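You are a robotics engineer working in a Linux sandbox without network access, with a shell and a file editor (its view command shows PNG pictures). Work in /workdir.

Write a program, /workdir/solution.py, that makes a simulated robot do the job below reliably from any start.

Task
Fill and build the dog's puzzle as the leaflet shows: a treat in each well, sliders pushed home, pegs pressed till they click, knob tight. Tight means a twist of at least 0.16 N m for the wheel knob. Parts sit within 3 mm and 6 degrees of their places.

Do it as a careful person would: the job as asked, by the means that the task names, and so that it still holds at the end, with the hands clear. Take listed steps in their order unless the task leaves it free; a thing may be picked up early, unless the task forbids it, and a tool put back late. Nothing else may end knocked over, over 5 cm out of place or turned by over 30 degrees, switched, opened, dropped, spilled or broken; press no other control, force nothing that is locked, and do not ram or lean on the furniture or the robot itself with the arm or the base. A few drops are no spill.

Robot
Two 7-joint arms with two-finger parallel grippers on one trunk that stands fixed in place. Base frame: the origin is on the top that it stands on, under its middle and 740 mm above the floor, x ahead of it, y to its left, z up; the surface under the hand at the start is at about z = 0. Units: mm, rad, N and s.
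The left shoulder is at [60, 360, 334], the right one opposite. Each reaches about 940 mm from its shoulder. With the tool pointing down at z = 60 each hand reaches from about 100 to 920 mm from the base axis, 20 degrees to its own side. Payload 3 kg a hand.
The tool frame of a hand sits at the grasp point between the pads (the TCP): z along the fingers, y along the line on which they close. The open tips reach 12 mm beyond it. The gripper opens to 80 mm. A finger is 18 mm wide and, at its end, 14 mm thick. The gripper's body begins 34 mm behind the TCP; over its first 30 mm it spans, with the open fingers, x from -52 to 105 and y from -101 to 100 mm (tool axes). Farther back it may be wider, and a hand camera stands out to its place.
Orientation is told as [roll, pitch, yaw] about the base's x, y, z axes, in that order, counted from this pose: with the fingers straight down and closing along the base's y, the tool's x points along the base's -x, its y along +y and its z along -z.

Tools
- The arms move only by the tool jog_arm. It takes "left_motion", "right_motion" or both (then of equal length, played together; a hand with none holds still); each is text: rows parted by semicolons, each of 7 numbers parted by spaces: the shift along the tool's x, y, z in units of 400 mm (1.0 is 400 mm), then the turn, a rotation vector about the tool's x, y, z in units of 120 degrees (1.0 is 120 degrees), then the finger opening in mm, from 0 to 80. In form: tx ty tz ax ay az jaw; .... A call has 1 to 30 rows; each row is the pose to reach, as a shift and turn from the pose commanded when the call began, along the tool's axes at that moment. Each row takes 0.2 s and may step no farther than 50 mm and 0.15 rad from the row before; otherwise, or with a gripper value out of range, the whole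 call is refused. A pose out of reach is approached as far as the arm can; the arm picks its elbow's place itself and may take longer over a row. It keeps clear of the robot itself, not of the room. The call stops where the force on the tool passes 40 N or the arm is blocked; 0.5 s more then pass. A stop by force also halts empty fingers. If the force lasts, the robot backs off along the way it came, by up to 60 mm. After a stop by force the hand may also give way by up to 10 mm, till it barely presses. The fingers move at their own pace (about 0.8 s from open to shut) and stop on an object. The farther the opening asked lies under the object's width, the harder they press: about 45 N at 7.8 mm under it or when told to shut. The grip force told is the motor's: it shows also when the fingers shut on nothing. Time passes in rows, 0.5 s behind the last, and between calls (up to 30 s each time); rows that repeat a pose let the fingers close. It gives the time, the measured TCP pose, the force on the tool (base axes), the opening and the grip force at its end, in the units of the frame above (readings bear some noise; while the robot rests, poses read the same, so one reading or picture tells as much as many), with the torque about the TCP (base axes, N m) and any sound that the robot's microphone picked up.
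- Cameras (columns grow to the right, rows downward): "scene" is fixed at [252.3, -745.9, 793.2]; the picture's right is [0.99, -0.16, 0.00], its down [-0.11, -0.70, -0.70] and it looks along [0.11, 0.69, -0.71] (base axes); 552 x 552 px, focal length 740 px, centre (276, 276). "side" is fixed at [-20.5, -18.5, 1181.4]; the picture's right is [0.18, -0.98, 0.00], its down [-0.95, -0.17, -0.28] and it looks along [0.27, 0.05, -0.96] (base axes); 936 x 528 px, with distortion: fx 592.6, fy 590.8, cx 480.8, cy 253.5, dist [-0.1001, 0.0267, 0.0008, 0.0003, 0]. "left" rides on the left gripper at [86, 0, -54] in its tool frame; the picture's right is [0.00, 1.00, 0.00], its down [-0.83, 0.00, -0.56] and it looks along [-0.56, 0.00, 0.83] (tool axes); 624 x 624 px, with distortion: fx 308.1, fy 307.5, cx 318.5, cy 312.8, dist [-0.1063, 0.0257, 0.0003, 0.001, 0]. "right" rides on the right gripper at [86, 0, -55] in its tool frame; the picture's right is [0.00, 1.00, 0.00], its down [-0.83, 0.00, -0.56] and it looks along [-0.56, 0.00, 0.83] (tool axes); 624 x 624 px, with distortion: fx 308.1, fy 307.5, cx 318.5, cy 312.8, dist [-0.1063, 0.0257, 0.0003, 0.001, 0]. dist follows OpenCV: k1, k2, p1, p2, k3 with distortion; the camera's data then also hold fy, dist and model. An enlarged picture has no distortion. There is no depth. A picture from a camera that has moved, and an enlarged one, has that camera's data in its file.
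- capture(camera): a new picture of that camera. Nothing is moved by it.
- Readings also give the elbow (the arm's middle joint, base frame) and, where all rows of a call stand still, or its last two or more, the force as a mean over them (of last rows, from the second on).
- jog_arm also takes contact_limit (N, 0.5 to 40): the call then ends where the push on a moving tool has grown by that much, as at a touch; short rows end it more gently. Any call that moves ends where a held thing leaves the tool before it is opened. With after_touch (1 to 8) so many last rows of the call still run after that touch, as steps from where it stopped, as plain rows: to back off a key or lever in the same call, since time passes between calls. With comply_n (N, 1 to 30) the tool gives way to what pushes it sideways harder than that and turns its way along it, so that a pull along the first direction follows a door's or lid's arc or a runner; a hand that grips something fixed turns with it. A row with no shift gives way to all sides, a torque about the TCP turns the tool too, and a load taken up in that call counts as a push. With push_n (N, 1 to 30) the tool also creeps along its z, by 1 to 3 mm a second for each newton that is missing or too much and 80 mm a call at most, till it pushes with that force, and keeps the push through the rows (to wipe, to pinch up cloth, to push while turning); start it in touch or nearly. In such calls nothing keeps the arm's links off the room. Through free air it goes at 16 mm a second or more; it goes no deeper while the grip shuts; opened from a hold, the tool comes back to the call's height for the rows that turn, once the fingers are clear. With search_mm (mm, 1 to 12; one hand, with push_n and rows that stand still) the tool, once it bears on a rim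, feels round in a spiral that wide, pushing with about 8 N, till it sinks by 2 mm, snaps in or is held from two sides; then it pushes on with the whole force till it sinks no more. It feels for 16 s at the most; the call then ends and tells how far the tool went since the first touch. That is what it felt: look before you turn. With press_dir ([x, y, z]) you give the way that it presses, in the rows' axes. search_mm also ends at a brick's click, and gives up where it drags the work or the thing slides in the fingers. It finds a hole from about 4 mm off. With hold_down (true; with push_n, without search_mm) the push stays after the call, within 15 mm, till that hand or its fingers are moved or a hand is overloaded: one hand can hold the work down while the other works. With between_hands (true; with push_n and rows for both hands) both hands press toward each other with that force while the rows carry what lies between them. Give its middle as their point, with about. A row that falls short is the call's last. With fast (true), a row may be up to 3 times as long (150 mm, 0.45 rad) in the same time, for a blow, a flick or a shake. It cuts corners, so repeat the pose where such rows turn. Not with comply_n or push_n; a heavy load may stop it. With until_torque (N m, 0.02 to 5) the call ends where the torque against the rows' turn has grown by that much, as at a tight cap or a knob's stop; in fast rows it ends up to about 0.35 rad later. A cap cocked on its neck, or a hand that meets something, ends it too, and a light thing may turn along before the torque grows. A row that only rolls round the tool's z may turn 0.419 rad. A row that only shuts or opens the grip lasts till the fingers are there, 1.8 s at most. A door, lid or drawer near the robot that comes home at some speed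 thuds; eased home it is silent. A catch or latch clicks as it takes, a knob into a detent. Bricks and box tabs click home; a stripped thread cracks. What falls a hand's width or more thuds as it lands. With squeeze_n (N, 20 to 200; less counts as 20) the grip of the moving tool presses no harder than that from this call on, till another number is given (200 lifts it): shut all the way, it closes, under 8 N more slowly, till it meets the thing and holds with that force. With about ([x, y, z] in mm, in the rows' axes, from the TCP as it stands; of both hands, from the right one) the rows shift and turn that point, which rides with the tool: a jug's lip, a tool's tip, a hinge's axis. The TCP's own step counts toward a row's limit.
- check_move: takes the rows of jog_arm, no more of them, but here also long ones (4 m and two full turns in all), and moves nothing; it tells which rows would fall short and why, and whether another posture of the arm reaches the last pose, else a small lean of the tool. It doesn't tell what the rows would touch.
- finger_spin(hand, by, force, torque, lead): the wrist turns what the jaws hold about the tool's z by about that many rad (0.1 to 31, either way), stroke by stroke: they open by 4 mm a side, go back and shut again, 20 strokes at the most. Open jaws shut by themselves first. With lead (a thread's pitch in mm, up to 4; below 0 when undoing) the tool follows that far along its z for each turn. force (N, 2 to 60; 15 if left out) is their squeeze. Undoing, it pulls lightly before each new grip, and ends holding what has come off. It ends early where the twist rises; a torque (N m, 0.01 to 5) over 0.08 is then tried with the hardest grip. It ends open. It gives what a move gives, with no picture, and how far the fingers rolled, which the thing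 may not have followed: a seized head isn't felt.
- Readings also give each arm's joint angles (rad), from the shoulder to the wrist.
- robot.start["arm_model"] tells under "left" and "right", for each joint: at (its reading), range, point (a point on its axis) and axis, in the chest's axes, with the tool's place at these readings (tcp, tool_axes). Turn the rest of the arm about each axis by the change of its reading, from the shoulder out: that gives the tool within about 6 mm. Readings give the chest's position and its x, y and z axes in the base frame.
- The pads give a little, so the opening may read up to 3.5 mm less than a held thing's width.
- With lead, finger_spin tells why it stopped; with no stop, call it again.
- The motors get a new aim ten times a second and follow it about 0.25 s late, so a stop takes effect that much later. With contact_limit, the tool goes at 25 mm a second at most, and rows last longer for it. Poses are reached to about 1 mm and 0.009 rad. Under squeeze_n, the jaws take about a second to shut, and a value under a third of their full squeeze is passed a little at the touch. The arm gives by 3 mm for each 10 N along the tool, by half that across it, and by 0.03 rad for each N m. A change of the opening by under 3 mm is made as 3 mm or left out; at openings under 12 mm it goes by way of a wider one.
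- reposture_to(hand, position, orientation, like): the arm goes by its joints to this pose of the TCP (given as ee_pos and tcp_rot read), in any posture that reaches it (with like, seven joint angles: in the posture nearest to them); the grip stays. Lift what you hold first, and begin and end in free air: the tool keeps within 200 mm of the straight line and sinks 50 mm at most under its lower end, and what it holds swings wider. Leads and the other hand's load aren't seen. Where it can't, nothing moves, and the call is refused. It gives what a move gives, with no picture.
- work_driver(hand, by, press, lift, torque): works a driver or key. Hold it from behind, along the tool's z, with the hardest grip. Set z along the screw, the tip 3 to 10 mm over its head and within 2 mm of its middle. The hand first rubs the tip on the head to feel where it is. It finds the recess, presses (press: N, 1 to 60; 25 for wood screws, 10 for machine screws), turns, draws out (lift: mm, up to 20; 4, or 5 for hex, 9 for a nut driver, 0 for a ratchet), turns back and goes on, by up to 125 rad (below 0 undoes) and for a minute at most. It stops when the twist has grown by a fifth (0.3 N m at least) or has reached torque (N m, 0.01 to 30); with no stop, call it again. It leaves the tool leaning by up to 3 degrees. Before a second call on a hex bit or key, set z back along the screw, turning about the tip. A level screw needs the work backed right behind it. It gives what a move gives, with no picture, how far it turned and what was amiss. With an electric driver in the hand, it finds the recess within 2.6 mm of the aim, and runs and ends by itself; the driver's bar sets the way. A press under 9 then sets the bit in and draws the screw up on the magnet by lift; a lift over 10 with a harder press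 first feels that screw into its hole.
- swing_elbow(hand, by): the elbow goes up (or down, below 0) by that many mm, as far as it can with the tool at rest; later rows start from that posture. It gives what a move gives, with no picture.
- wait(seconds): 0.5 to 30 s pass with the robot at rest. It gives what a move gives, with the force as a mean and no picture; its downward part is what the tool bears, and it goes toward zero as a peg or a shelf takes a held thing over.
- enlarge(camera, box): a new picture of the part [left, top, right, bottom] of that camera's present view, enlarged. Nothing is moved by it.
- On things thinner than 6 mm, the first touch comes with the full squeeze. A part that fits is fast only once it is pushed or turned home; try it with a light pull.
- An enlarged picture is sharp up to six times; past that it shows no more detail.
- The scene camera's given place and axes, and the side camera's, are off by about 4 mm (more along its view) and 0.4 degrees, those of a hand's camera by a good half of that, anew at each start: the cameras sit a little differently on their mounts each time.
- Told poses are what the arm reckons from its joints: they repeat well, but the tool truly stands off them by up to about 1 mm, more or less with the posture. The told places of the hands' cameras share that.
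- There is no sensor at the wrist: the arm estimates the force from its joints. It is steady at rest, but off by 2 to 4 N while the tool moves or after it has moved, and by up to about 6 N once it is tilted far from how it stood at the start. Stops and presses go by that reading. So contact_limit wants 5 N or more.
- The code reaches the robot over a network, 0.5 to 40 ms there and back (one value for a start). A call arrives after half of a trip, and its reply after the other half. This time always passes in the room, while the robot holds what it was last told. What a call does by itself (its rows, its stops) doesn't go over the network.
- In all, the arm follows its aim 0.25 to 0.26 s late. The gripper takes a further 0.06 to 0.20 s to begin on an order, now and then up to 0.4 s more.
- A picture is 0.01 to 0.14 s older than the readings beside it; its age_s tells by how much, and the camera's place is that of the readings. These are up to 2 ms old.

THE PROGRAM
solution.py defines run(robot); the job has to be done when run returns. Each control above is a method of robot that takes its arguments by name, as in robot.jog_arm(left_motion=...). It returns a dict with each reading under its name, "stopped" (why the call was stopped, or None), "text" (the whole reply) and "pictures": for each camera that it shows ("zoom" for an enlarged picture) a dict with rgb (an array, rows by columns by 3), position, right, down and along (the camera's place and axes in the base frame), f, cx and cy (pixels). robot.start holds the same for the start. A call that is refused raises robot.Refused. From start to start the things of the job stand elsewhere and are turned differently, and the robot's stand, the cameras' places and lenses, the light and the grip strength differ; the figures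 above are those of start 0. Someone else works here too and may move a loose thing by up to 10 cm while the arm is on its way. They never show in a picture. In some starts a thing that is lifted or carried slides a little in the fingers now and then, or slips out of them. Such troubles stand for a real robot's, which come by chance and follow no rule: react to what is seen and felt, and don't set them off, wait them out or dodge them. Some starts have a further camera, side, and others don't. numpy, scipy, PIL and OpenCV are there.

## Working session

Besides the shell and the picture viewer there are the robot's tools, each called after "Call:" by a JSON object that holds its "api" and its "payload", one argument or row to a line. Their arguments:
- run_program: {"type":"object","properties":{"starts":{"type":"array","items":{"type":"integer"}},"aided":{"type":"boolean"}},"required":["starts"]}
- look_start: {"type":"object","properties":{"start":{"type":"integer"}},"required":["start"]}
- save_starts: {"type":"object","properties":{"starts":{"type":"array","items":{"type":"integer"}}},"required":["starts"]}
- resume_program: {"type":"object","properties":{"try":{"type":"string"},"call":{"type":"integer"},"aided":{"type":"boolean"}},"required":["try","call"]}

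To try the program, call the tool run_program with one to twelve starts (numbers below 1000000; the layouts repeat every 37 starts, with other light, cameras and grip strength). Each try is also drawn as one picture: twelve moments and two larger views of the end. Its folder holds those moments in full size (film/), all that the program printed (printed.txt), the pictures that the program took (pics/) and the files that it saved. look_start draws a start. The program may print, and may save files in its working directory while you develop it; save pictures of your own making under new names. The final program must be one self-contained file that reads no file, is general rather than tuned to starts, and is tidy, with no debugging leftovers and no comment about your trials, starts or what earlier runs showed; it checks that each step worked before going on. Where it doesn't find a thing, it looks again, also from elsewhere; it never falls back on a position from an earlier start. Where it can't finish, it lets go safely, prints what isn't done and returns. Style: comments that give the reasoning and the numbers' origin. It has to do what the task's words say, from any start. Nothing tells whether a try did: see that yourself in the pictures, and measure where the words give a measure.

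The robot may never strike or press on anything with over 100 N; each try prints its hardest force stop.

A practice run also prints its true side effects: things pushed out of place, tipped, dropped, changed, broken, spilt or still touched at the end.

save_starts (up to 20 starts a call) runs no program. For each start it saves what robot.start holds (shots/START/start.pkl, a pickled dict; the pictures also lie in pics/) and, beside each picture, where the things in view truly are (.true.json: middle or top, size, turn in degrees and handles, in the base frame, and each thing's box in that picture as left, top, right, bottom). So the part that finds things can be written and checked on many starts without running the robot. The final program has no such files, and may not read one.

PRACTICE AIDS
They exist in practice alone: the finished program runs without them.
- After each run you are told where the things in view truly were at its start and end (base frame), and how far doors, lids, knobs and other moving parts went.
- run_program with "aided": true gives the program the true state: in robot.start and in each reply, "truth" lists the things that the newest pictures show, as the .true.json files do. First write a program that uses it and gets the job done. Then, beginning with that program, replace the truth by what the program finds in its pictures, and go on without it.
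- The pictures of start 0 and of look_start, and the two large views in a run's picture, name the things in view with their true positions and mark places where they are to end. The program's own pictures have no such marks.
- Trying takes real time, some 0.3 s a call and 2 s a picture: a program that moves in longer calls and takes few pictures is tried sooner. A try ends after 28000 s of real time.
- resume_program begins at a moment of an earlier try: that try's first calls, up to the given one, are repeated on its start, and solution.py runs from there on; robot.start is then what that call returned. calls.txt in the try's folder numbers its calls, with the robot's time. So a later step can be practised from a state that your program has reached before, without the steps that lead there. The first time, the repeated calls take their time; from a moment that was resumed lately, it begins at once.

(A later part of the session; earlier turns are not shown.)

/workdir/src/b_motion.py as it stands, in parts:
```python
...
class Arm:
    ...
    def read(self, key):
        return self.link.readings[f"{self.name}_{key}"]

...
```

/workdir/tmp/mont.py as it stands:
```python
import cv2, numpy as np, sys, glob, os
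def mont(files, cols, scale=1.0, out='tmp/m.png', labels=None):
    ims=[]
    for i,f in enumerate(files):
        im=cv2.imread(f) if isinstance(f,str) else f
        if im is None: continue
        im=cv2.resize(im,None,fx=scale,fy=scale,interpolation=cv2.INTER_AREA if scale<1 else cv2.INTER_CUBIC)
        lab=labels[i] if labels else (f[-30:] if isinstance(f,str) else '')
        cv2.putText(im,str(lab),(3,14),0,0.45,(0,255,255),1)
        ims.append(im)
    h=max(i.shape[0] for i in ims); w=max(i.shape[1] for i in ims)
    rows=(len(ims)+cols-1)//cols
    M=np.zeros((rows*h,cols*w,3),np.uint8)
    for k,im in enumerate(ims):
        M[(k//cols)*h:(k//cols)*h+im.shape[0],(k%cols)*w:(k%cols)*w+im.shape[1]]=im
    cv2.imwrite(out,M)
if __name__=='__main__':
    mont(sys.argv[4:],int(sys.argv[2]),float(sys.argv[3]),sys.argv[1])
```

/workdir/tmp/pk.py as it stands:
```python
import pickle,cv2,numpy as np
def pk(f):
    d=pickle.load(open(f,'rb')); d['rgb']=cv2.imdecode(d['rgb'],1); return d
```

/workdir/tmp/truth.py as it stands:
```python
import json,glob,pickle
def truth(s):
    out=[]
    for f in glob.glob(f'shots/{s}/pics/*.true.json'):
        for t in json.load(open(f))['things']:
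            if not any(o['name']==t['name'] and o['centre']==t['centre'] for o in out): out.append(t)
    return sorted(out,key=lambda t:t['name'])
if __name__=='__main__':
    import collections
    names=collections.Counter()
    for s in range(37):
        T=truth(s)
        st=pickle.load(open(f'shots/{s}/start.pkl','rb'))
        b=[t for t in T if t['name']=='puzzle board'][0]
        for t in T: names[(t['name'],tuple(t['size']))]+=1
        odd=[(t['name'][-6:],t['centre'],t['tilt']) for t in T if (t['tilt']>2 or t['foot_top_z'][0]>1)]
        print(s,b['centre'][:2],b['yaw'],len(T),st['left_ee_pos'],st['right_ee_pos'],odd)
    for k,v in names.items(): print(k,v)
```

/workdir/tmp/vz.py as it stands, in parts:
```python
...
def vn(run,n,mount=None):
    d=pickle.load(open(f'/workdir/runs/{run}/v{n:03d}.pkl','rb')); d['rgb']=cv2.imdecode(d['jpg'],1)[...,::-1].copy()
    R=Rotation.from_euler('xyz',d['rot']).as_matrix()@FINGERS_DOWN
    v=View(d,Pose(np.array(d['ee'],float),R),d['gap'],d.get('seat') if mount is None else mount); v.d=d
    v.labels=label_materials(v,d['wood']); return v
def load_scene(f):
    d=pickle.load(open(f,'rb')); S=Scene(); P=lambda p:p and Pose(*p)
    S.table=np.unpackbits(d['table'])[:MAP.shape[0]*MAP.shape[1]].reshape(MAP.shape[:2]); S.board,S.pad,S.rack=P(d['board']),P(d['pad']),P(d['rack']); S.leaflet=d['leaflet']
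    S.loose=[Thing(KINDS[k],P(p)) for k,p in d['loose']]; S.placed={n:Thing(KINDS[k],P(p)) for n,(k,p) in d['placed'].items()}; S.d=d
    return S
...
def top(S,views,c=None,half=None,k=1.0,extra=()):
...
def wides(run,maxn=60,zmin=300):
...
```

```bash
cd /workdir; cat dev/wrap.py; cat tmp/lg.sh; ls runs | tail -12; for s in 0 9 5 20; do echo "== $s"; grep -v '^\[' runs/024_start$s/log.txt | grep -v '^====' | cut -c1-200 | head -30; done
```

```text
# ======================= development wrapper =======================
import sys, pickle, time, traceback
_N=[0]; _K={}
def _t(): return _K['link'].readings['clock']
def _r(x,n=1): return np.round(np.asarray(x,float),n).tolist()
def _ps(p): return f"{_r(p.middle)} yaw {math.degrees(p.yaw):.1f} tilt {math.degrees(p.tilt):.0f} dir {math.degrees(heading(p.axes[:,2])):.0f}"
def _tool(p):
    y,l=yaw_and_lean(p.axes); return f"{_r(p.middle)} yaw {math.degrees(y):.0f} lean {math.degrees(l):.0f}"
def _log(*a): print(f"[{_t():6.1f}]",*[(_ps(x) if isinstance(x,Pose) else round(float(x),2) if isinstance(x,(float,np.floating)) else _r(x) if isinstance(x,np.ndarray) else _short(x) if isinstance(x,str) else x) for x in a])
def _short(t):
    return ' | '.join(l for l in t.split('\n') if not l.startswith(('left_','right_','chest','clock')) and 'joints allow' not in l)[:300]
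def _truth(name,near):
    key={'treat':'treat','wheel':'window wheel'}.get(name,name)
    T=sorted([t for t in _K['link'].readings.get('truth') or [] if key in t['name']],key=lambda t:apart(t['centre'],near))[:1]
    return [(t['centre'],t['yaw'],t['tilt']) for t in T]
_li=Link.__init__
def _linit(s,robot): _li(s,robot); _K['link']=s
Link.__init__=_linit
_lc=Link.call
def _lcall(s,tool,**a):
    r=_lc(s,tool,**a); _K['calls']=_K.get('calls',0)+1
    if tool not in('capture','enlarge'):
        t=_short(r['text']); t=' | '.join(p for p in t.split(' | ') if not p.startswith('stops so far'))
        h=a.get('hand') or ('left' if 'left_motion' in a else 'right')
        if t or tool!='jog_arm': _log('      call',tool,h,{k:v for k,v in a.items() if 'motion' not in k and k not in('like','hand')},t,'at',r[h+'_ee_pos'],'F',r[h+'_contact_force'],'q3',r[h+'_joint angles'][2])
    return r
Link.call=_lcall
_hd=Hand.developed
def _dev(s,p):
    v=_hd(s,p); _N[0]+=1; v.n=_N[0]
    if SAVE:
        d={k:x for k,x in p.items() if k!='rgb'}; L=s.link.readings
        d.update(ee=L[s.name+'_ee_pos'],rot=L[s.name+'_tcp_rot'],gap=s.gap,seat=s.seat,wood=s.wood,hand=s.name,jpg=cv2.imencode('.jpg',p['rgb'][...,::-1],[1,95])[1])
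        pickle.dump(d,open(f'v{_N[0]:03d}.pkl','wb'))
    return v
Hand.developed=_dev
_loc=locate
def locate(view,kind,guess,floors,least,known=None):
    t0=time.process_time(); t=_loc(view,kind,guess,floors,least,known)
    _log('   locate',f'v{view.n}',kind.name,np.asarray(guess),'->',*((t.pose,_ft([view],kind.shape,t.pose,shifts(0.01*X_AXIS),())[1],overlap(t.outline(view),patch_near(view,kind,guess)),_truth(kind.name,t.pose.middle)) if t else (None,)),f'{time.process_time()-t0:.1f}s')
    _K.setdefault('loc',[]).append((view.n,kind.name,np.asarray(guess),floors,(known.middle,known.axes) if known else None,(t.pose.middle,t.pose.axes) if t else None))
    pickle.dump(_K['loc'],open('loc.pkl','wb'))
    return t
_fb=Scene.fit_board
def _fitb(s,views,board,covers=()):
    b,sc=_fb(s,views,board,covers); _log('   board',[v.n for v in views],b.middle[:2],math.degrees(b.yaw),'score',sc,'moved',(b.middle-board.middle)[:2],_truth('board',b.middle)); return b,sc
Scene.fit_board=_fitb
_ft=fit
def fit(*a,**k):
    r=_ft(*a,**k); _K['score']=r[1]; _K['pose']=r[0]; _K.setdefault('scores',[]).append(round(r[1],2)); return r
def _wrap(cls,name,before=None,after=None):
    f=getattr(cls,name)
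    def g(s,*a,**k):
        x=before(s,*a,**k) if before else None
        r=f(s,*a,**k)
        if after: after(s,r,x,*a,**k)
        return r
    setattr(cls,name,g)
_wrap(Worker,'see_load',lambda s,h,v:(_K.update(scores=[]),h.load.pose)[1],lambda s,r,x,h,v:_log('   load',f'v{_N[0]}',h.load.pose.middle,'change',h.load.pose.middle-x.middle,np.degrees(rotvec_of(h.load.pose.axes@x.axes.T)),'score',_K['scores'],'base',h.carried.pose,_truth(h.load.kind.name,h.position)))
_wrap(Worker,'approach',None,lambda s,r,x,st,*a:_log('  approach',st.hand.name,_tool(st.tool),'hover',st.hover,'cost',st.cost,'ok' if r else 'REFUSED','q',_r(st.hand.joints)))
_wrap(Worker,'lower',None,lambda s,r,x,st,c:_log('  lower',st.hand.name,'err',st.hand.position-st.tool.middle,'F',st.hand.read('contact_force')))
_wrap(Arm,'untwist',lambda s:_log('  untwist',s.name,_r(s.joints)),lambda s,r,x:_log('  untwisted',_r(s.joints)))
_wrap(Worker,'search',lambda s,k,thorough:_log('  search',k.name,thorough))
_wrap(Worker,'set_down',lambda s,*a:_log('  set_down'))
_wrap(Worker,'grip',None,lambda s,r,x,p,t:_log('  grip',t.kind.name,'gap',p.grip.hand.gap,'load',p.grip.hand.load.pose.middle,'' if p.square else 'RESCUE'))
_cs=camera_seat
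def camera_seat(v):
    r=_cs(v); _log('seat',r,_K['score']); return r
_wrap(Job,'fill',lambda s,p,a:_log('====',p.name,'attempt',a,'call',_K.get('calls')))
_pl=Planner.plan
def _plan(s,thing,goal,direct_only=False):
    t0=time.process_time(); r=_pl(s,thing,goal,direct_only)
    if not direct_only: _log('  plan',thing.kind.name,thing.pose,'->',r and (round(r.cost,2),r.grip.hand.name,r.stop and (_r(r.stop.foot),r.stop.tilt,r.stop.heading)),f'{time.process_time()-t0:.1f}s')
    return r
Planner.plan=_plan
def _insp(s,r,x,place,h,v,c):
    nm=place.kind.name; B=s.scene.board
    _log('  inspect',f'v{v.n}',place.name,'->',r,*((_K['score'],_K['pose'].seen_from(B)) if nm!='treat' else ()),[(_r(B.to_own(np.array(t[0]))),round(t[1]-math.degrees(B.yaw),1),t[2]) for t in _truth(nm,B.to_base(place.home))])
_wrap(Job,'inspect',None,_insp)
def _dump(s,name='scene.pkl'):
    S=s.scene; P=lambda p:p and (p.middle,p.axes)
    pickle.dump(dict(table=np.packbits(S.table),board=P(S.board),pad=P(S.pad),rack=P(S.rack),leaflet=S.leaflet,loose=[(t.kind.name,P(t.pose)) for t in S.loose],placed={k:(t.kind.name,P(t.pose)) for k,t in S.placed.items()},seats=[h.seat for h in s.hands],woods=[h.wood for h in s.hands]),open(name,'wb'))
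_wrap(Worker,'get_bearings',None,lambda s,r,x,*a:(_dump(s),_log('missing',{k.name:s.scene.missing(k) for k in KINDS.values() if s.scene.missing(k)})))
_wrap(Job,'fill',lambda s,p,a:_dump(s,f"scene_{p.name.replace(' ','_')}.pkl"))
_run=run
def run(robot):
    out=sys.stdout; sys.stdout=open('log.txt','w',buffering=1)
    try: MAIN(robot)
    except Exception: traceback.print_exc(file=sys.stdout); traceback.print_exc(file=out)
    _log('end')
    sys.stdout=out
    print(''.join(l for l in open('log.txt') if not l.startswith('['))[-1200:],'t',_t())
SAVE=True; MAIN=_run
#!/bin/bash
# lg.sh run from-pattern to-pattern [width]
sed -n "/$2/,/$3/p" /workdir/runs/$1/log.txt | sed 's/  */ /g; s/\.0\b//g; s/, /,/g; s/ yaw 0 tilt 0 dir 0//; s/\[ /[/' | sed "s/np.float64//g; s/\(\.[0-9][0-9]\)[0-9]\{5,\}/\1/g" | cut -c1-${4:-190}
019_start9
020_start0
021_start0
022_start0
023_start0
023_start17
023_start24
023_start32
024_start0
024_start20
024_start5
024_start9
== 0
treat 4: the treat is no longer where it was seen
wheel: the wheel stays 42.4 mm above its seat
second peg: the peg can't be turned the right way
The puzzle is filled and built.
== 9
The puzzle is filled and built.
== 5
treat 6: the treat is no longer where it was seen
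first peg: the peg can't be put there as it is held
first peg: the peg can't be turned the right way
first peg: the first peg is not home yet
The puzzle is filled and built.
== 20
wheel: the wheel can't be put there as it is held
wheel: the wheel can't be put there as it is held
wheel: the wheel can't be put there as it is held
knob: the controller broke the call off; the robot may have moved
second slider: the fingers stopped at 14 mm, not on the slider
second slider: the fingers stopped at 14 mm, not on the slider
second slider: the fingers stopped at 14 mm, not on the slider
second slider: the fingers stopped at 14 mm, not on the slider
second slider: the fingers stopped at 14 mm, not on the slider
second slider: the fingers stopped at 14 mm, not on the slider
second slider: the fingers stopped at 14 mm, not on the slider
second slider: the fingers stopped at 14 mm, not on the slider
second slider: the fingers stopped at 14 mm, not on the slider
second slider: the fingers stopped at 14 mm, not on the slider
second slider: the fingers stopped at 14 mm, not on the slider
second slider: the fingers stopped at 14 mm, not on the slider
Not done: second slider, first peg, second peg, red cone, yellow cone, blue cone
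```

```bash
cd /workdir; tmp/lg.sh 024_start0 '==== wheel attempt 0' '==== collar attempt 0' 230 | head -70
```

```text
[224.2] ==== wheel attempt 0 call 204
[224.2] plan wheel [480.1,262.8,11] yaw -85.9 tilt 0 dir 0 -> ((0.36),'right',None) 0.1s
[226.7] approach right [480.1,262.8,20.5] yaw 75 lean -0 hover 80.5 cost 0.15 ok q [1.2,1,-0.4,1.2,0.4,1,-0.5]
[226.7] locate v87 wheel [480.1,262.8,11] -> [479.9,261.6,10.9] yaw -86 tilt 0 dir 0 0.74 0.96 [([479,261,11],-86,0)] 0.4s
[226.7] plan wheel [479.9,261.6,10.9] yaw -86 tilt 0 dir 0 -> ((0.22),'right',None) 0.1s
[230] lower right err [0.1,0.1,0.2] F [-0.1,0.9,-1.4]
[232.3] grip wheel gap 29.2 load [0.1,0,9.7] 
[234] approach right [428,20.2,51.7] yaw 71 lean -0 hover 111.7 cost 0.2 ok q [1.4,0.4,-0.5,2.3,0.4,0.6,-0.7]
[234] board [88] [388.9,20] -89.72 score 0.82 moved [0.9,-0] [([388,20,37],-90,0)]
[234] load v89 [0.5,0.2,9.8] change [0.4,0.2,0] [-0,-0.2,0] score [0.71,0.74,0.75] base [427.9,18.9,102.4] yaw -89.9 tilt 0 dir 71 [([427,20,102],-90,0)]
[236.4] call jog_arm right {'contact_limit': 8} stopped in row 3 (right hand): the force on the tool changed by as much as was asked; the commanded pose now lies on the row's line,as far along as the tool got at [429.5,21.6,94.1] 
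[236.4] lower right err [0.2,0.9,42.4] F [-1.7,0.5,-2.4]
wheel: the wheel stays 42.4 mm above its seat
[237.3] ==== wheel attempt 1 call 217
[238.2] approach right [429.3,20.7,51.7] yaw 71 lean 0 hover 111.74 cost 0.2 ok q [1.3,0.4,-0.5,2.3,0.3,0.6,-0.7]
[238.2] board [90] [388.4,19.7] -89.65 score 0.73 moved [-0.5,-0.4] [([388,20,37],-90,0)]
[238.2] load v91 [0.6,0.1,9.9] change [0.1,-0.1,0.1] [-0,-0,0] score [0.71,0.71,0.75] base [429.3,20.6,102.2] yaw -89.9 tilt 0 dir -109 [([429,21,102],-90,1)]
[242.1] lower right err [0.1,0.1,0.6] F [-0.8,-0.8,1.9]
[243.9] board [92] [388.4,19.6] -89.67 score 0.72 moved [0,-0.1] [([388,20,37],-90,0)]
[243.9] inspect v92 wheel -> [-0.5,40,41.9] yaw 0.7 tilt 0 dir 0 0.74 [-0.5,40,41.9] yaw 0.7 tilt 0 dir 0 [([-1.2,39.6,42],0.7,0)]
[243.9] ==== collar attempt 0 call 226
[748.3] ==== wheel attempt 0 call 498
[748.3] board [187] [385.7,20.6] -89.57 score 0.79 moved [-0,-1.3] [([387,21,37],-90,0)]
[750.3] approach left [459.4,21.1,69.4] yaw -165 lean 17 hover 129.37 cost 1.7 ok q [0.6,0.2,0.1,2.4,-0.7,0.4,-1.6]
[750.3] board [188] [387,20.5] -89.48 score 0.77 moved [1.3,-0.1] [([387,21,37],-90,0)]
[750.3] inspect v188 wheel -> [-0.6,40,41.9] yaw 1 tilt 0 dir 0 0.73 [-0.6,40,41.9] yaw 1 tilt 0 dir 0 [([-1.2,40.1,42],0.5,0)]
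[750.3] ==== knob attempt 0 call 502
[750.3] board [190] [387.5,20.4] -89.57 score 0.75 moved [0.5,-0.1] [([387,21,37],-90,0)]
[750.3] inspect v190 knob -> [-0.2,40.2,70.9] 0.87 [-0.2,40.2,70.9] yaw 0 tilt 0 dir 0 []
[750.3] ==== first slider attempt 0 call 504
[750.3] board [192] [387.6,20.5] -89.6 score 0.74 moved [0.1,0.1] [([387,21,37],-90,0)]
[750.3] inspect v192 first slider -> [-118.9,61.9,44.2] yaw 1.1 tilt 0 dir 0 0.66 [-118.9,61.9,44.2] yaw 1.1 tilt 0 dir 0 [([-119,62.3,45],-0.4,0)]
[750.3] ==== second slider attempt 0 call 506
[752.1] approach left [450.4,-97,79.2] yaw -165 lean 17 hover 139.19 cost 0.3 ok q [0.7,0.4,0.2,2.1,-0.6,0.6,-1.5]
[752.1] board [194] [386.9,20.4] -89.71 score 0.91 moved [-0.6,-0.2] [([387,21,37],-90,0)]
[752.1] inspect v194 second slider -> [116.6,62.3,44.2] yaw 0.9 tilt 0 dir 0 0.71 [116.6,62.3,44.2] yaw 0.9 tilt 0 dir 0 [([117.7,62.5,45],180.7,0)]
[752.1] ==== first peg attempt 0 call 509
[753.6] approach left [378.3,138.3,72] yaw -120 lean 17 hover 132 cost 0.3 ok q [0.6,-0,0.1,2.7,-0.6,0.6,-0.9]
[753.6] board [196] [386.2,21.4] -89.5 score 0.81 moved [-0.7,1] [([387,21,37],-90,0)]
[753.6] inspect v196 first peg -> [-117.6,-7.8,35] 0.81 [-117.6,-7.8,35] yaw 0 tilt 0 dir 0 []
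[753.6] ==== second peg attempt 0 call 512
[755.1] approach left [379.2,-96.7,72] yaw -135 lean 17 hover 132 cost 0.3 ok q [0.8,0.4,0.2,2.1,-0.5,0.8,-1]
[755.1] board [198] [386.4,20.3] -89.65 score 0.85 moved [0.2,-1] [([387,21,37],-90,0)]
[755.1] inspect v198 second peg -> [117.6,-7.5,35] 0.85 [117.6,-7.5,35] yaw 0 tilt 0 dir 0 []
[755.1] ==== red cone attempt 0 call 515
[756.4] approach left [322.1,73.9,84.9] yaw -135 lean 17 hover 144.87 cost 0.3 ok q [0.7,-0.1,0.2,2.7,-0.5,0.6,-1]
[756.4] board [200] [386.1,22.4] -89.42 score 0.8 moved [-0.3,2.1] [([387,21,37],-90,0)]
[756.4] inspect v200 red cone -> [-53,-63.8,44.5] 0.87 [-53,-63.8,44.5] yaw 0 tilt 0 dir 0 [([-53.2,-62.5,45],239.4,0)]
[756.4] ==== yellow cone attempt 0 call 518
[756.4] board [202] [386,21.3] -89.66 score 0.87 moved [-0.1,-1.1] [([387,21,37],-90,0)]
[756.4] inspect v202 yellow cone -> [0.7,-63.6,44.5] 0.79 [0.7,-63.6,44.5] yaw 0 tilt 0 dir 0 [([1,-63,45],160.7,0)]
[756.4] ==== blue cone attempt 0 call 520
[756.4] board [204] [385.9,21.3] -89.58 score 0.87 moved [-0.1,-0] [([387,21,37],-90,0)]
[758] approach left [322.3,-33.2,84.9] yaw -150 lean 17 hover 144.87 cost 0.3 ok q [0.8,0.1,0.3,2.4,-0.6,0.7,-1.1]
[758] board [205] [386.1,20.9] -89.55 score 0.84 moved [0.1,-0.4] [([387,21,37],-90,0)]
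[758] inspect v205 blue cone -> [54,-64.4,44.5] 0.81 [54,-64.4,44.5] yaw 0 tilt 0 dir 0 [([53.4,-63.5,45],172.5,0)]
The puzzle is filled and built.
[763.2] end
```

```bash
cd /workdir; tmp/lg.sh 024_start0 '==== second peg attempt 0' '==== red cone attempt 0' 230 | grep -v 'board \[' | head -90
```

```text
[558] ==== second peg attempt 0 call 353
[558] plan peg [203.2,-83.6,9] yaw -47.3 tilt 90 dir -137 -> ((4.87),'left',None) 1.1s
[558] approach left [191.6,-94.2,16.3] yaw -137 lean 42 hover 76.34 cost 2.29 REFUSED q [0.4,-0.1,0.2,2.8,0,0.4,0.3]
[558] plan peg [203.2,-83.6,9] yaw -47.3 tilt 90 dir -137 -> ((5.56),'left',([378,-222,0.5],1.57,-0.78)) 1.0s
[562.9] approach left [195.8,-90.3,15] yaw -137 lean -0 hover 75 cost 0.29 ok q [0.8,0.3,0.5,2.5,-0.4,0.4,-0.8]
[562.9] locate v137 peg [203.2,-83.6,9] -> [199.9,-85.2,9] yaw -47.5 tilt 90 dir -138 0.85 0.88 [] 0.1s
[562.9] plan peg [199.9,-85.2,9] yaw -47.5 tilt 90 dir -138 -> ((5.29),'left',([378,-222,0.5],1.57,-0.78)) 1.3s
[567.3] lower left err [0.3,0.1,-0.6] F [-0.8,-0.3,-1]
[569.5] grip peg gap 16.6 load [9.4,-0,6.4] 
[569.5] set_down
[572.6] approach left [384.7,-228.7,15.9] yaw -45 lean -0 hover 75.9 cost 0 ok q [0.9,0.7,0.2,1.7,-0.2,0.7,0.4]
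[572.6] load v139 [9.9,-0.2,6.9] change [0.4,-0.2,0.5] [0,-0,-0] score [0.82,0.84,0.85] base [377.1,-221.3,68.2] yaw 45.2 tilt 90 dir -45 []
[575.4] lower left err [0.4,0,1.4] F [-1.7,0.7,3.3]
[577.7] locate v141 peg [378.3,-222,9] -> [378.3,-220.9,9] yaw 45.2 tilt 90 dir -45 0.84 0.98 [] 0.1s
[577.7] plan peg [378.3,-220.9,9] yaw 45.2 tilt 90 dir -45 -> ((3.69),'right',None) 1.2s
[583] approach right [388.6,-231.2,16.3] yaw 135 lean -28 hover 76.28 cost 1.79 REFUSED q [-0.6,-0.4,-0.2,2.4,-0.1,1.1,0.1]
[583] plan peg [378.3,-220.9,9] yaw 45.2 tilt 90 dir -45 -> ((4.53),'left',None) 1.2s
[583] approach left [388.6,-231.2,16.3] yaw 135 lean -28 hover 76.28 cost 3.29 REFUSED q [-0.3,-0.5,-0.6,2.4,-0.3,1.1,0.2]
[583] plan peg [378.3,-220.9,9] yaw 45.2 tilt 90 dir -45 -> ((5.03),'left',([390,-291,0.5],1.57,-0.52)) 1.2s
[590.1] approach left [385.4,-228,15] yaw -45 lean -0 hover 75 cost 0.5 ok q [0.9,0.7,0.2,1.7,-0.2,0.7,0.4]
[590.1] locate v143 peg [378.3,-220.9,9] -> [378.4,-221.3,9] yaw 45.2 tilt 90 dir -45 0.84 0.98 [] 0.2s
[590.1] plan peg [378.4,-221.3,9] yaw 45.2 tilt 90 dir -45 -> ((4.44),'left',([390,-291,0.5],1.57,3.14)) 1.1s
[594.6] lower left err [0.6,-0.6,-0.7] F [-2,-0.1,0.8]
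[597.4] grip peg gap 16.6 load [10.8,-0,5.3] 
[597.4] set_down
[600] approach left [379.2,-291,14.8] yaw 180 lean 0 hover 74.8 cost 0.27 ok q [0.7,1,0.6,1.4,-0.6,0.9,-1.7]
[600] load v145 [10.7,-0.2,5.1] change [-0.2,-0.2,-0.2] [-0,0,-0] score [0.9,0.9,0.9] base [390.1,-291.1,70.6] yaw -90.1 tilt 90 dir 180 []
[602.5] lower left err [-0.5,0.3,0.2] F [0,0.7,-0.6]
[604.5] locate v147 peg [389.5,-290.7,9] -> [389.5,-280.1,9] yaw -89.7 tilt 90 dir -180 0.89 0.81 [] 0.3s
[604.5] plan peg [389.5,-280.1,9] yaw -89.7 tilt 90 dir -180 -> ((2.85),'left',None) 0.0s
[604.5] approach left [375,-280.1,16.2] yaw 0 lean -28 hover 76.22 cost 1.62 REFUSED q [0.7,1,0.6,1.4,-0.6,0.9,-1.7]
[604.5] plan peg [389.5,-280.1,9] yaw -89.7 tilt 90 dir -180 -> ((4.81),'left',([390,-288,0.5],1.57,2.09)) 1.2s
[604.5] approach left [379.5,-280.1,15] yaw 0 lean -0 hover 75.03 cost 0.43 REFUSED q [0.7,1,0.6,1.4,-0.6,0.9,-1.7]
[604.5] plan peg [389.5,-280.1,9] yaw -89.7 tilt 90 dir -180 -> ((4.96),'left',([390,-288,0.5],1.57,-0.52)) 2.0s
[610.5] approach left [379.5,-280.1,15] yaw -180 lean -0 hover 75.03 cost 0.31 ok q [0.7,0.9,0.6,1.5,-0.6,0.9,-1.7]
[610.5] locate v149 peg [389.5,-280.1,9] -> [389.5,-280.1,9] yaw -89.7 tilt 90 dir -180 0.88 0.8 [] 0.2s
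[610.5] plan peg [389.5,-280.1,9] yaw -89.7 tilt 90 dir -180 -> ((4.96),'left',([390,-288,0.5],1.57,-0.52)) 1.2s
[614.8] lower left err [0.3,0.2,-0.3] F [-0.2,1,0.2]
[616.9] grip peg gap 16.6 load [9.7,0,5.8] 
[616.9] set_down
[619.4] approach left [398.4,-292.9,15.3] yaw -30 lean 0 hover 75.32 cost 0 ok q [1,0.9,0.1,1.4,-0.1,0.9,0.6]
[619.4] load v151 [11.1,-0,7.5] change [1.3,-0,1.6] [-0,-0,0] score [0.81,0.82,0.82,0.82,0.41,0.82] base [388.7,-287.3,67.2] yaw 59.6 tilt 90 dir -30 []
[622.2] lower left err [0.4,-0.4,0.7] F [-0.9,-0.9,-0.7]
[624.7] locate v153 peg [390.4,-288.4,9] -> [391.3,-289,9] yaw 60.3 tilt 90 dir -30 0.84 0.96 [] 0.1s
[624.7] plan peg [391.3,-289,9] yaw 60.3 tilt 90 dir -30 -> ((3.02),'right',None) 0.0s
[629] approach right [403.9,-296.2,17.1] yaw 150 lean -28 hover 77.11 cost 1.27 REFUSED q [-0.6,-0.4,-0.2,2.4,-0.1,1.1,0.1]
[629] plan peg [391.3,-289,9] yaw 60.3 tilt 90 dir -30 -> ((5.12),'left',([390,-288,0.5],1.57,-1.04)) 1.2s
[634.5] approach left [399.9,-294,15] yaw -30 lean -0 hover 75 cost 0.5 ok q [1,0.9,0.1,1.3,-0.1,0.9,0.6]
[634.5] locate v155 peg [391.3,-289,9] -> [391.7,-289.1,9] yaw 60.3 tilt 90 dir -30 0.84 0.97 [] 0.1s
[634.5] plan peg [391.7,-289.1,9] yaw 60.3 tilt 90 dir -30 -> ((4.62),'left',([390,-288,0.5],1.57,-1.04)) 1.1s
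[638.7] lower left err [-0.2,0.1,-0.1] F [0.4,1,1]
[641.2] grip peg gap 16.6 load [10,0,6.2] 
[641.2] set_down
[642.3] approach left [395,-296.7,15.7] yaw -60 lean -0 hover 75.7 cost 0 ok q [1,0.9,0.2,1.3,-0.2,0.9,0.2]
[642.3] load v157 [10.4,-0.2,6.6] change [0.4,-0.2,0.4] [0,-0,0] score [0.84,0.84,0.85] base [389.3,-288,68.7] yaw 30.4 tilt 90 dir -60 []
[645] lower left err [-0.1,-0.2,-0] F [0.3,0.9,-0.8]
[647.1] locate v159 peg [389.9,-288.1,9.1] -> [389.9,-288.2,9.1] yaw 29.3 tilt 90 dir -61 0.85 0.94 [] 0.1s
second peg: the peg can't be turned the right way
[648.6] ==== second peg attempt 1 call 420
[648.6] plan peg [389.9,-288.2,9.1] yaw 29.3 tilt 90 dir -61 -> ((3.09),'right',None) 0.0s
[656.1] approach right [397,-300.9,16.2] yaw 119 lean -28 hover 76.22 cost 1.18 ok q [0.4,0.1,-0.4,2.7,0.8,0.7,-2.7]
[656.1] locate v161 peg [389.9,-288.2,9.1] -> [390.2,-289.1,9.1] yaw 29.4 tilt 90 dir -61 0.83 0.92 [] 0.1s
[656.1] plan peg [390.2,-289.1,9.1] yaw 29.4 tilt 90 dir -61 -> ((2.61),'right',None) 0.0s
[659.1] lower right err [0.1,-0.4,-0.3] F [-0.2,-0.8,1.4]
[661.2] grip peg gap 16.6 load [-10,-0,13.1] 
[664.8] approach right [382.2,-104,55.9] yaw -75 lean 62 hover 115.94 cost 1.76 ok q [0.3,0.2,-0,2.6,1.5,1.1,0.4]
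[664.8] load v163 [-9.9,0.2,13.2] change [0.1,0.2,0.1] [-0,-0,0] score [0.86,0.85,0.86] base [381.4,-97.5,101.1] yaw -165.1 tilt 0 dir -15 []
[667.8] lower right err [-0.6,0.1,1.7] F [-3.3,-0.8,6.5]
[677.5] call jog_arm right {'push_n': 8,'search_mm': 3.5,'press_dir': [-0.88,9.59e-18,0.46]} the right tool went since the first touch: [-0.8,-1,-3.6] | stopped in row 2 (right hand): it sank and bears again,or is held from two si
[679.9] inspect v164 second peg -> [119.1,-8.4,41] 0.84 [119.1,-8.4,41] yaw 0 tilt 0 dir 0 []
[682.4] approach right [379.2,-98.8,71] yaw 15 lean -0 hover 131 cost 0 ok q [0.6,0,0.1,2.7,-0,0.5,0.4]
[684.9] lower right err [0.1,0.2,-0.2] F [-2.4,-1,-1.2]
[688.7] call jog_arm right {} heard: snap at [379.7,-95.6,63.1] F [-5.3,-1.3,19.9] q3 0.08
[689.8] inspect v167 second peg -> [117.8,-8.1,35] 0.8 [117.8,-8.1,35] yaw 0 tilt 0 dir 0 []
[689.8] ==== red cone attempt 0 call 448
[753.6] ==== second peg attempt 0 call 512
[755.1] approach left [379.2,-96.7,72] yaw -135 lean 17 hover 132 cost 0.3 ok q [0.8,0.4,0.2,2.1,-0.5,0.8,-1]
[755.1] inspect v198 second peg -> [117.6,-7.5,35] 0.85 [117.6,-7.5,35] yaw 0 tilt 0 dir 0 []
[755.1] ==== red cone attempt 0 call 515
```

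```bash
cd /workdir; ls runs/024_start0 | grep -v pkl; grep -n check_move runs/024_start0/calls.txt | head -5 | cut -c1-300; grep -c REFUSED runs/02[34]_*/log.txt; grep -n "POST_TOP\b" src/c_shapes.py
```

```text
calls.txt
film
film.png
log.txt
pics
printed.txt
solution.py
1:1 0.1 s check_move
3:3 3.5 s check_move
6:6 5.2 s check_move
8:8 7.4 s check_move
11:11 10.3 s check_move
runs/023_start0/log.txt:0
runs/023_start17/log.txt:5
runs/023_start24/log.txt:4
runs/023_start32/log.txt:4
runs/024_start0/log.txt:9
runs/024_start20/log.txt:8
runs/024_start5/log.txt:7
runs/024_start9/log.txt:2
97:POST_TOP = 75.0
```

```bash
cd /workdir; tmp/lg.sh 024_start5 '==== first peg attempt 0' '==== second peg attempt 0' 200 | grep -v 'board \[' | head -100
```

```text
[480.6] ==== first peg attempt 0 call 287
[480.6] plan peg [400,-398.6,9] yaw 19.2 tilt 90 dir -71 -> ((4.8),'right',None) 1.4s
[484.6] approach right [405.2,-413.7,20.6] yaw -71 lean 50 hover 80.56 cost 2.02 ok q [-0.1,0.3,-0.3,2.4,0.7,1.2,0.2]
[484.6] locate v112 peg [400,-398.6,9] -> [399.9,-402.8,9] yaw 19.2 tilt 90 dir -71 0.88 0.96 [] 0.1s
[484.6] plan peg [399.9,-402.8,9] yaw 19.2 tilt 90 dir -71 -> ((4.62),'right',None) 1.4s
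[488.6] lower right err [0.1,-0.6,0.2] F [1.1,-1.2,0.6]
[490.6] grip peg gap 16.3 load [1.6,0,20.4] 
[490.6] approach right [220.7,-183.1,58.2] yaw -120 lean -40 hover 118.16 cost 2.54 REFUSED q [-0.1,0.3,-0.3,2.5,0.7,1.2,0.2]
[490.6] approach right [226.2,-196.5,57.7] yaw 165 lean -40 hover 117.67 cost 2.66 REFUSED q [-0.1,0.3,-0.3,2.5,0.7,1.2,0.2]
[490.6] approach right [211.6,-182,58.2] yaw -75 lean -40 hover 118.16 cost 3.04 REFUSED q [-0.1,0.3,-0.3,2.5,0.7,1.2,0.2]
first peg: the peg can't be put there as it is held
[492.4] set_down
[493.4] approach right [381,-394.7,21.4] yaw -90 lean 50 hover 81.37 cost 0.92 ok q [-0.2,0.2,-0.3,2.7,1,1.1,0.3]
[493.4] load v114 [1.9,-1.1,20.7] change [0.2,-1.1,0.3] [-0,-0,0] score [0.8,0.8,0.8] base [380,-377.9,69.2] yaw -0 tilt 90 dir -90 []
[496.1] lower right err [0.3,0.4,0.2] F [-1.2,-0.7,1.2]
[498.1] locate v116 peg [381.3,-377.6,9] -> [385.3,-377,9] yaw 2.2 tilt 90 dir -88 0.9 0.94 [] 0.1s
[498.1] ==== first peg attempt 1 call 304
[498.1] plan peg [581.4,-144.7,9] yaw 31.4 tilt 90 dir -59 -> None 0.0s
[502.3] approach right [577.1,-147.3,15] yaw 31 lean -0 hover 75 cost 1.99 ok q [0.3,0.5,0.1,2.2,-0.1,0.5,-0.1]
[502.3] locate v118 peg [581.4,-144.7,9] -> [581.9,-148.3,9] yaw 31.5 tilt 90 dir -59 0.85 0.99 [] 0.1s
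[502.3] plan peg [581.9,-148.3,9] yaw 31.5 tilt 90 dir -59 -> None 0.0s
[506.2] lower right err [0.6,0.6,0.1] F [-1,1.8,0.4]
[508.7] grip peg gap 31.4 load [-4.2,-0,6.1] RESCUE
[508.7] set_down
[509.7] approach right [551.4,-152.1,15.6] yaw 30 lean -0 hover 75.61 cost 0.03 ok q [0.3,0.4,0.1,2.3,-0.1,0.5,-0.1]
[509.7] load v120 [-4,0,6.4] change [0.2,0,0.3] [0,-0,-0] score [0.93,0.94,0.93] base [555.2,-150,70] yaw 30 tilt 90 dir -60 []
[512.1] lower right err [0.3,0.2,-0.5] F [0.1,0,1.3]
[514] locate v122 peg [555.3,-149.8,16] -> [557,-148.1,9] yaw 30.3 tilt 90 dir -60 0.85 0.99 [] 0.2s
[514] plan peg [557,-148.1,9] yaw 30.3 tilt 90 dir -60 -> None 0.0s
[515.7] approach right [557,-148.1,15] yaw 30 lean -0 hover 75 cost 0 ok q [0.3,0.4,0.1,2.2,-0.1,0.5,-0.1]
[515.7] locate v124 peg [557,-148.1,9] -> [557.4,-148.2,9] yaw 30.3 tilt 90 dir -60 0.85 0.99 [] 0.1s
[515.7] plan peg [557.4,-148.2,9] yaw 30.3 tilt 90 dir -60 -> None 0.0s
[518.8] lower right err [0.7,0.1,-0.2] F [-0.3,0.2,0.5]
[521.1] grip peg gap 31.4 load [0.5,-0,5.8] RESCUE
[521.1] set_down
[522] approach right [555.4,-149.7,15.3] yaw 30 lean -0 hover 75.3 cost 0.22 ok q [0.3,0.4,0.1,2.3,-0.1,0.5,-0.1]
[522] load v126 [0.8,-0.1,6.2] change [0.3,-0.1,0.4] [-0,-0,-0] score [0.9,0.9,0.89] base [555.3,-150.3,69.4] yaw 30 tilt 90 dir -60 []
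[524.4] lower right err [-0.6,-0.1,-0.3] F [-0.4,1.4,0.6]
[526.3] locate v128 peg [554.4,-150,16] -> [555,-149.1,9] yaw 30 tilt 90 dir -60 0.85 0.99 [] 0.1s
[526.3] plan peg [555,-149.1,9] yaw 30 tilt 90 dir -60 -> None 0.0s
[528.2] approach right [555,-149.1,15] yaw 30 lean -0 hover 75 cost 0 ok q [0.3,0.4,0.1,2.2,-0.1,0.5,-0.1]
[528.2] locate v130 peg [555,-149.1,9] -> [554.9,-149.5,9] yaw 30 tilt 90 dir -60 0.85 0.99 [] 0.1s
[528.2] plan peg [554.9,-149.5,9] yaw 30 tilt 90 dir -60 -> None 0.0s
[531.5] lower right err [-0,-0.1,-0.8] F [-0.6,-1.4,1.4]
[534] grip peg gap 31.4 load [0.1,-0,6] RESCUE
[534] set_down
[534.9] approach right [555.1,-150,15.5] yaw 30 lean -0 hover 75.5 cost 1.97 ok q [0.3,0.4,0.1,2.3,-0.1,0.5,-0.1]
[534.9] load v132 [-0,-0.1,5.9] change [-0.1,-0.1,-0.1] [0,0,-0] score [0.92,0.92,0.92] base [555.4,-149.9,69.8] yaw 30 tilt 90 dir -60 []
[537.4] lower right err [-0.4,0.1,0.2] F [0,0.4,2.2]
[539.2] locate v134 peg [554.6,-149.9,16] -> [552.4,-150.7,9] yaw 29.9 tilt 90 dir -60 0.86 0.99 [] 0.1s
[539.2] plan peg [552.4,-150.7,9] yaw 29.9 tilt 90 dir -60 -> ((8.32),'right',([426,6,0.5],1.57,0.26)) 1.5s
[542.8] approach right [555.7,-156.4,16.4] yaw 120 lean 15 hover 76.35 cost 2.17 ok q [0.3,0.4,0.2,2.2,-0.7,0.5,-1.1]
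[542.8] locate v136 peg [552.4,-150.7,9] -> [552.7,-150.4,9] yaw 30.1 tilt 90 dir -60 0.88 0.97 [] 0.1s
[542.8] plan peg [552.7,-150.4,9] yaw 30.1 tilt 90 dir -60 -> None 0.0s
[545.3] approach right [552.7,-150.4,15] yaw 30 lean -0 hover 75 cost 0.25 ok q [0.3,0.4,0.1,2.3,-0.1,0.5,-0.1]
[545.3] locate v138 peg [552.7,-150.4,9] -> [552.5,-150.4,9] yaw 30 tilt 90 dir -60 0.86 0.99 [] 0.1s
[545.3] plan peg [552.5,-150.4,9] yaw 30 tilt 90 dir -60 -> ((8.32),'right',([426,6,0.5],1.57,0.26)) 1.6s
[548.9] approach right [555.8,-156.1,16.4] yaw 120 lean 15 hover 76.35 cost 2.17 ok q [0.3,0.4,0.1,2.2,-0.7,0.5,-1.1]
[548.9] locate v140 peg [552.5,-150.4,9] -> [552.8,-150.5,9] yaw 30 tilt 90 dir -60 0.89 0.97 [] 0.1s
[548.9] plan peg [552.8,-150.5,9] yaw 30 tilt 90 dir -60 -> None 0.0s
[551.4] approach right [552.8,-150.5,15] yaw 30 lean -0 hover 75 cost 0.25 ok q [0.3,0.4,0.1,2.3,-0.1,0.5,-0.1]
[551.4] locate v142 peg [552.8,-150.5,9] -> [552.3,-150.8,9] yaw 30 tilt 90 dir -60 0.86 0.99 [] 0.1s
[551.4] plan peg [552.3,-150.8,9] yaw 30 tilt 90 dir -60 -> ((8.32),'right',([426,6,0.5],1.57,0.26)) 2.1s
[555.5] approach right [555.6,-156.5,16.4] yaw 120 lean 15 hover 76.35 cost 2.17 ok q [0.3,0.4,0.2,2.2,-0.7,0.5,-1.1]
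[555.5] locate v144 peg [552.3,-150.8,9] -> [552.1,-150.3,9] yaw 30.1 tilt 90 dir -60 0.85 0.97 [] 0.1s
[555.5] plan peg [552.1,-150.3,9] yaw 30.1 tilt 90 dir -60 -> ((8.07),'right',([426,6,0.5],1.57,0.26)) 1.7s
[560.1] lower right err [0,-0.1,-0.4] F [-1.4,0.4,1.7]
[562] grip peg gap 16.6 load [-8.2,0,5.1] 
[562] set_down
[564.8] approach right [432.4,7.7,17.9] yaw -165 lean 15 hover 77.85 cost 0.76 ok q [0.4,0.4,0.3,2.4,-1,0.3,-1.8]
[564.8] load v146 [-7.9,-0.3,5.5] change [0.3,-0.3,0.5] [-0,-0,0] score [0.93,0.93,0.93] base [427.6,6.4,70.1] yaw 104.7 tilt 90 dir 15 []
[568.3] lower right err [-0.4,-0.3,-0.5] F [-2.4,0.7,1.6]
[570.1] locate v148 peg [425.6,5.7,9] -> [424.5,13.6,9] yaw 105.2 tilt 90 dir 15 0.89 0.83 [] 0.1s
first peg: the peg can't be turned the right way
[571.6] ==== first peg attempt 2 call 381
[571.6] plan peg [424.5,13.6,9] yaw 105.2 tilt 90 dir 15 -> ((3.92),'left',None) 1.8s
[581.9] approach left [440,17.8,19.1] yaw 15 lean 55 hover 79.06 cost 2.32 ok q [0.3,0.7,0.2,1.8,0.5,1.4,0.5]
[581.9] locate v150 peg [424.5,13.6,9] -> [426,13.6,9] yaw 105.1 tilt 90 dir 15 0.9 0.98 [] 0.1s
[581.9] plan peg [426,13.6,9] yaw 105.1 tilt 90 dir 15 -> ((3.43),'left',None) 0.1s
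[585.5] lower left err [-0.3,0.7,-0.2] F [0.8,1,2]
[587.5] grip peg gap 16.6 load [0.9,-0,18.7] 
[590.7] approach left [212.1,-183.7,57.9] yaw -75 lean -35 hover 117.93 cost 1.59 ok q [1.7,0.5,-0.5,2.4,-0.6,-0.4,0.6]
[590.7] load v152 [0.7,-0.8,19.8] change [-0.2,-0.8,1.1] [-0,-0,-0] score [0.82,0.86,0.86] base [214.9,-194.5,102.1] yaw 15.1 tilt 0 dir 149 []
[593.4] lower left err [0.6,0.1,1.9] F [2.1,0.7,5.2]
[601.9] call jog_arm left {'push_n': 8,'search_mm': 3.5,'press_dir': [0.57,1.01e-17,0.81]} the left tool went since the first touch: [-1.1,-2.5,-2.8] | stopped in row 2 (left hand): it sank and bears 
[606.2] approach left [214.6,-192.8,78] yaw -0 lean 17 hover 138 cost 0.3 ok q [1,0.4,0.2,2,0.3,0.8,1]
[606.2] inspect v153 first peg -> [-119,-9.6,41] 0.66 [-119,-9.6,41] yaw 0 tilt 0 dir 0 []
[607.9] approach left [210.2,-193,72.9] yaw -0 lean 15 hover 132.92 cost 0.33 ok q [1,0.4,0.2,2.1,0.2,0.8,1.1]
[610.3] lower left err [0.3,0.1,0.3] F [1,-0.1,1.8]
[616.1] inspect v156 first peg -> [-117.9,-9,41] 0.67 [-117.9,-9,41] yaw 0 tilt 0 dir 0 []
[617.2] approach left [209.8,-192.8,72.9] yaw -0 lean 15 hover 132.92 cost 0.34 ok q [1,0.4,0.2,2.1,0.2,0.8,1.1]
[619.7] lower left err [-0.1,-0.5,-0.2] F [0.2,-0.8,1.9]
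[625.5] inspect v159 first peg -> [-118.9,-8.5,41] 0.71 [-118.9,-8.5,41] yaw 0 tilt 0 dir 0 []
[626.6] approach left [210.1,-192.6,72.9] yaw -0 lean 15 hover 132.92 cost 0.32 ok q [1,0.4,0.2,2.1,0.2,0.8,1.1]
[629] lower left err [0.2,-0.2,0.5] F [0.9,-0.3,2]
[631.9] call jog_arm left {} heard: snap at [210.9,-192.8,65.6] F [0.3,5,12.6] q3 0.24
first peg: the first peg is not home yet
[633.7] ==== first peg attempt 3 call 430
[633.7] inspect v162 first peg -> [-117,-8.2,35] 0.75 [-117,-8.2,35] yaw 0 tilt 0 dir 0 []
[633.7] ==== second peg attempt 0 call 432
```

```bash
cd /workdir; grep -n -E '^[0-9]+ (60[7-9]|61[0-9])\.' runs/024_start5/calls.txt | cut -c1-200; cat runs/024_start5/printed.txt | tail -5; cat tmp/vz.py; ls runs/024_start5/pics | tail -5
```

```text
491:491 607.9 s jog_arm
492:492 607.9 s capture
493:493 609.2 s jog_arm
494:494 610.3 s jog_arm
495:495 612.2 s jog_arm
496:496 613.1 s jog_arm
497:497 614.1 s jog_arm
498:498 615.0 s jog_arm
499:499 616.1 s jog_arm
500:500 616.1 s capture
501:501 616.3 s enlarge
502:502 616.5 s check_move
503:503 617.2 s jog_arm
504:504 617.2 s capture
505:505 618.5 s jog_arm
506:506 619.7 s jog_arm
first peg: the peg can't be put there as it is held
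first peg: the peg can't be turned the right way
first peg: the first peg is not home yet
The puzzle is filled and built.
 t 768.1
import sys,pickle,glob,time,json
sys.path.insert(0,'/workdir/tmp')
import os
exec(''.join(open(f).read() for f in sorted(glob.glob('/workdir/src/[a-j]_*.py'))))
from pk import pk
from mont import mont
from truth import truth
def vpk(f,mount=None):
    d=pk(f); R=Rotation.from_euler('xyz',d['rot']).as_matrix()@FINGERS_DOWN
    v=View(d,Pose(np.array(d['ee'],float),R),d.get('gap',80),mount); v.d=d; return v
def vpng(f,wide=None,gap=80,mount=None):
    def ld(f):
        c=json.load(open(f[:-4]+'.json')); c['rgb']=cv2.imread(f)[:,:,::-1].copy(); return c
    c=ld(f); w=ld(wide) if wide else c
    A=np.array([w[k] for k in('right','down','along')]).T
    C=np.array([[0,1,0],[-0.8272,0,-0.562],[-0.562,0,0.8272]]).T
    R=Rotation.from_matrix(A@C.T).as_matrix()
    return View(c,Pose(np.array(w['position'])-R@[86,0,-54.5],R),gap,mount)
def overlay(v,items,crop=None,size=620,mask=True):
    im=v.rgb[:,:,::-1].copy()
    if mask:
        cs,_=cv2.findContours(v.free,cv2.RETR_LIST,cv2.CHAIN_APPROX_NONE); cv2.drawContours(im,cs,-1,(255,128,0),1)
    x0=y0=0; w=im.shape[0]
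    if crop:
        uv=np.vstack([v.project(p.to_base(s.hull)) for s,p in items]); c=(uv.max(0)+uv.min(0))/2; w=int(max((uv.max(0)-uv.min(0)).max()*crop,20)); x0,y0=(c-w/2).astype(int)
    k=size/w
    im=cv2.warpAffine(im,np.array([[k,0,-k*x0],[0,k,-k*y0]]),(size,size),flags=cv2.INTER_CUBIC)
    for s,p in items:
        own,t=s.edges(p.to_own(v.camera.middle)); o=np.ones(len(own)); uv=(v.project(p.to_base(own))-[x0,y0])*k
        for (a,b),oo in zip(uv,o):
            if abs(a)<5000 and abs(b)<5000: cv2.circle(im,(int(a*16),int(b*16)),14,(0,255,0) if oo else (255,255,0),-1,cv2.LINE_AA,4)
    return im
X,Y,Z=np.eye(3)
SETS=[('010',7),('010',11),('010',17),('010',19),('011',2),('011',9),('011',20),('011',24)]
def vstart(s,cam):
    st=pickle.load(open(f'/workdir/shots/{s}/start.pkl','rb'))
    R=Rotation.from_euler('xyz',st[cam+'_tcp_rot']).as_matrix()@FINGERS_DOWN
    return View(st['pictures'][cam],Pose(np.array(st[cam+'_ee_pos'],float),R),80)
def allviews(starts=True):
    mounts=pickle.load(open('/workdir/tmp/mounts.pkl','rb'))
    for run,s in SETS:
        for H in 'LR':
            for n in('s%s0','s%s1','c%s0','c%s1','c%s2'): yield s,n%H,vpk(f'/workdir/runs/{run}_start{s}/{n%H}.pkl',mounts[s,H])
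    if starts:
        for s in list(range(37))+[37,74,111]:
            for cam in('left','right'): yield s,cam,vstart(s,cam)
PAL=np.array([(0,0,0),(90,130,170),(0,255,0),(0,60,110),(0,128,255),(0,0,255),(0,255,255),(255,0,0),(255,0,255),(160,160,0),(60,60,60),(255,255,255)],np.uint8)
def vn(run,n,mount=None):
    d=pickle.load(open(f'/workdir/runs/{run}/v{n:03d}.pkl','rb')); d['rgb']=cv2.imdecode(d['jpg'],1)[...,::-1].copy()
    R=Rotation.from_euler('xyz',d['rot']).as_matrix()@FINGERS_DOWN
    v=View(d,Pose(np.array(d['ee'],float),R),d['gap'],d.get('seat') if mount is None else mount); v.d=d
    v.labels=label_materials(v,d['wood']); return v
def load_scene(f):
    d=pickle.load(open(f,'rb')); S=Scene(); P=lambda p:p and Pose(*p)
    S.table=np.unpackbits(d['table'])[:MAP.shape[0]*MAP.shape[1]].reshape(MAP.shape[:2]); S.board,S.pad,S.rack=P(d['board']),P(d['pad']),P(d['rack']); S.leaflet=d['leaflet']
    S.loose=[Thing(KINDS[k],P(p)) for k,p in d['loose']]; S.placed={n:Thing(KINDS[k],P(p)) for n,(k,p) in d['placed'].items()}; S.d=d
    return S
def draw_scene(v,S):
    im=v.rgb[...,::-1].copy()
    for b in S.bodies():
        px=np.clip(v.project(b),-3000,3000).astype(np.int32); cv2.polylines(im,[cv2.convexHull(px)],True,(0,255,0),1)
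    return im
def top(S,views,c=None,half=None,k=1.0,extra=()):
    x0,x1,y0,y1=(-90,850,-750,850) if c is None else (c[0]-half,c[0]+half,c[1]-half,c[1]+half)
    G=np.stack(np.broadcast_arrays(np.arange(x1,x0,-1/k)[:,None],np.arange(y1,y0,-1/k),5.0),-1)
    im=np.zeros(G.shape[:2]+(3,),np.uint8); best=np.full(G.shape[:2],1e9)
    for v in views:
        px=v.project(G).astype(np.float32); ok=cv2.remap(v.free,px,None,cv2.INTER_NEAREST)>0; a=G-v.camera.middle; d=np.hypot(a[...,0],a[...,1])/-a[...,2]
        ok&=(d<best)&(d<2); im[ok]=cv2.remap(v.rgb,px,None,cv2.INTER_LINEAR)[ok][:,::-1]; best[ok]=d[ok]
    f=lambda b:(np.c_[y1-b[:,1],x1-b[:,0]]*k).astype(np.int32)
    for b in S.bodies():
        if not any(b is l for l in S.leaflet[1:]): cv2.polylines(im,[cv2.convexHull(f(b))],True,(0,255,0),1)
    for b in extra:
        for p in f(b): cv2.circle(im,tuple(map(int,p)),1,(0,0,255),-1)
    return im
def wides(run,maxn=60,zmin=300):
    out=[]
    for n in range(1,maxn):
        f=f'/workdir/runs/{run}/v{n:03d}.pkl'
        if os.path.exists(f):
            d=pickle.load(open(f,'rb'))
            if d['f']<330 and d['ee'][2]>zmin: out.append(vn(run,n))
    return out
720_zoom.png
723_left.json
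723_left.png
724_zoom.json
724_zoom.png
```

```bash
cd /workdir/tmp; cat > m1.py <<'E'
exec(open('/workdir/tmp/vz.py').read())
run='024_start5'
S=load_scene(f'/workdir/runs/{run}/scene_first_peg.pkl')
S0=load_scene(f'/workdir/runs/{run}/scene.pkl')
S.loose=[t for t in S0.loose if t.kind.name=='peg']+S.loose
a=top(S,wides(run),c=(450,-130),half=300,k=1.2)
ims=[vn(run,n).rgb[...,::-1] for n in (117,153,155,156,159,162)]
ims=[cv2.resize(i,(360,360)) for i in ims]
b=np.vstack([np.hstack(ims[:3]),np.hstack(ims[3:])])
cv2.imwrite('o.png',np.hstack([a,b]))
E
python m1.py
```

```text
(no output)
```

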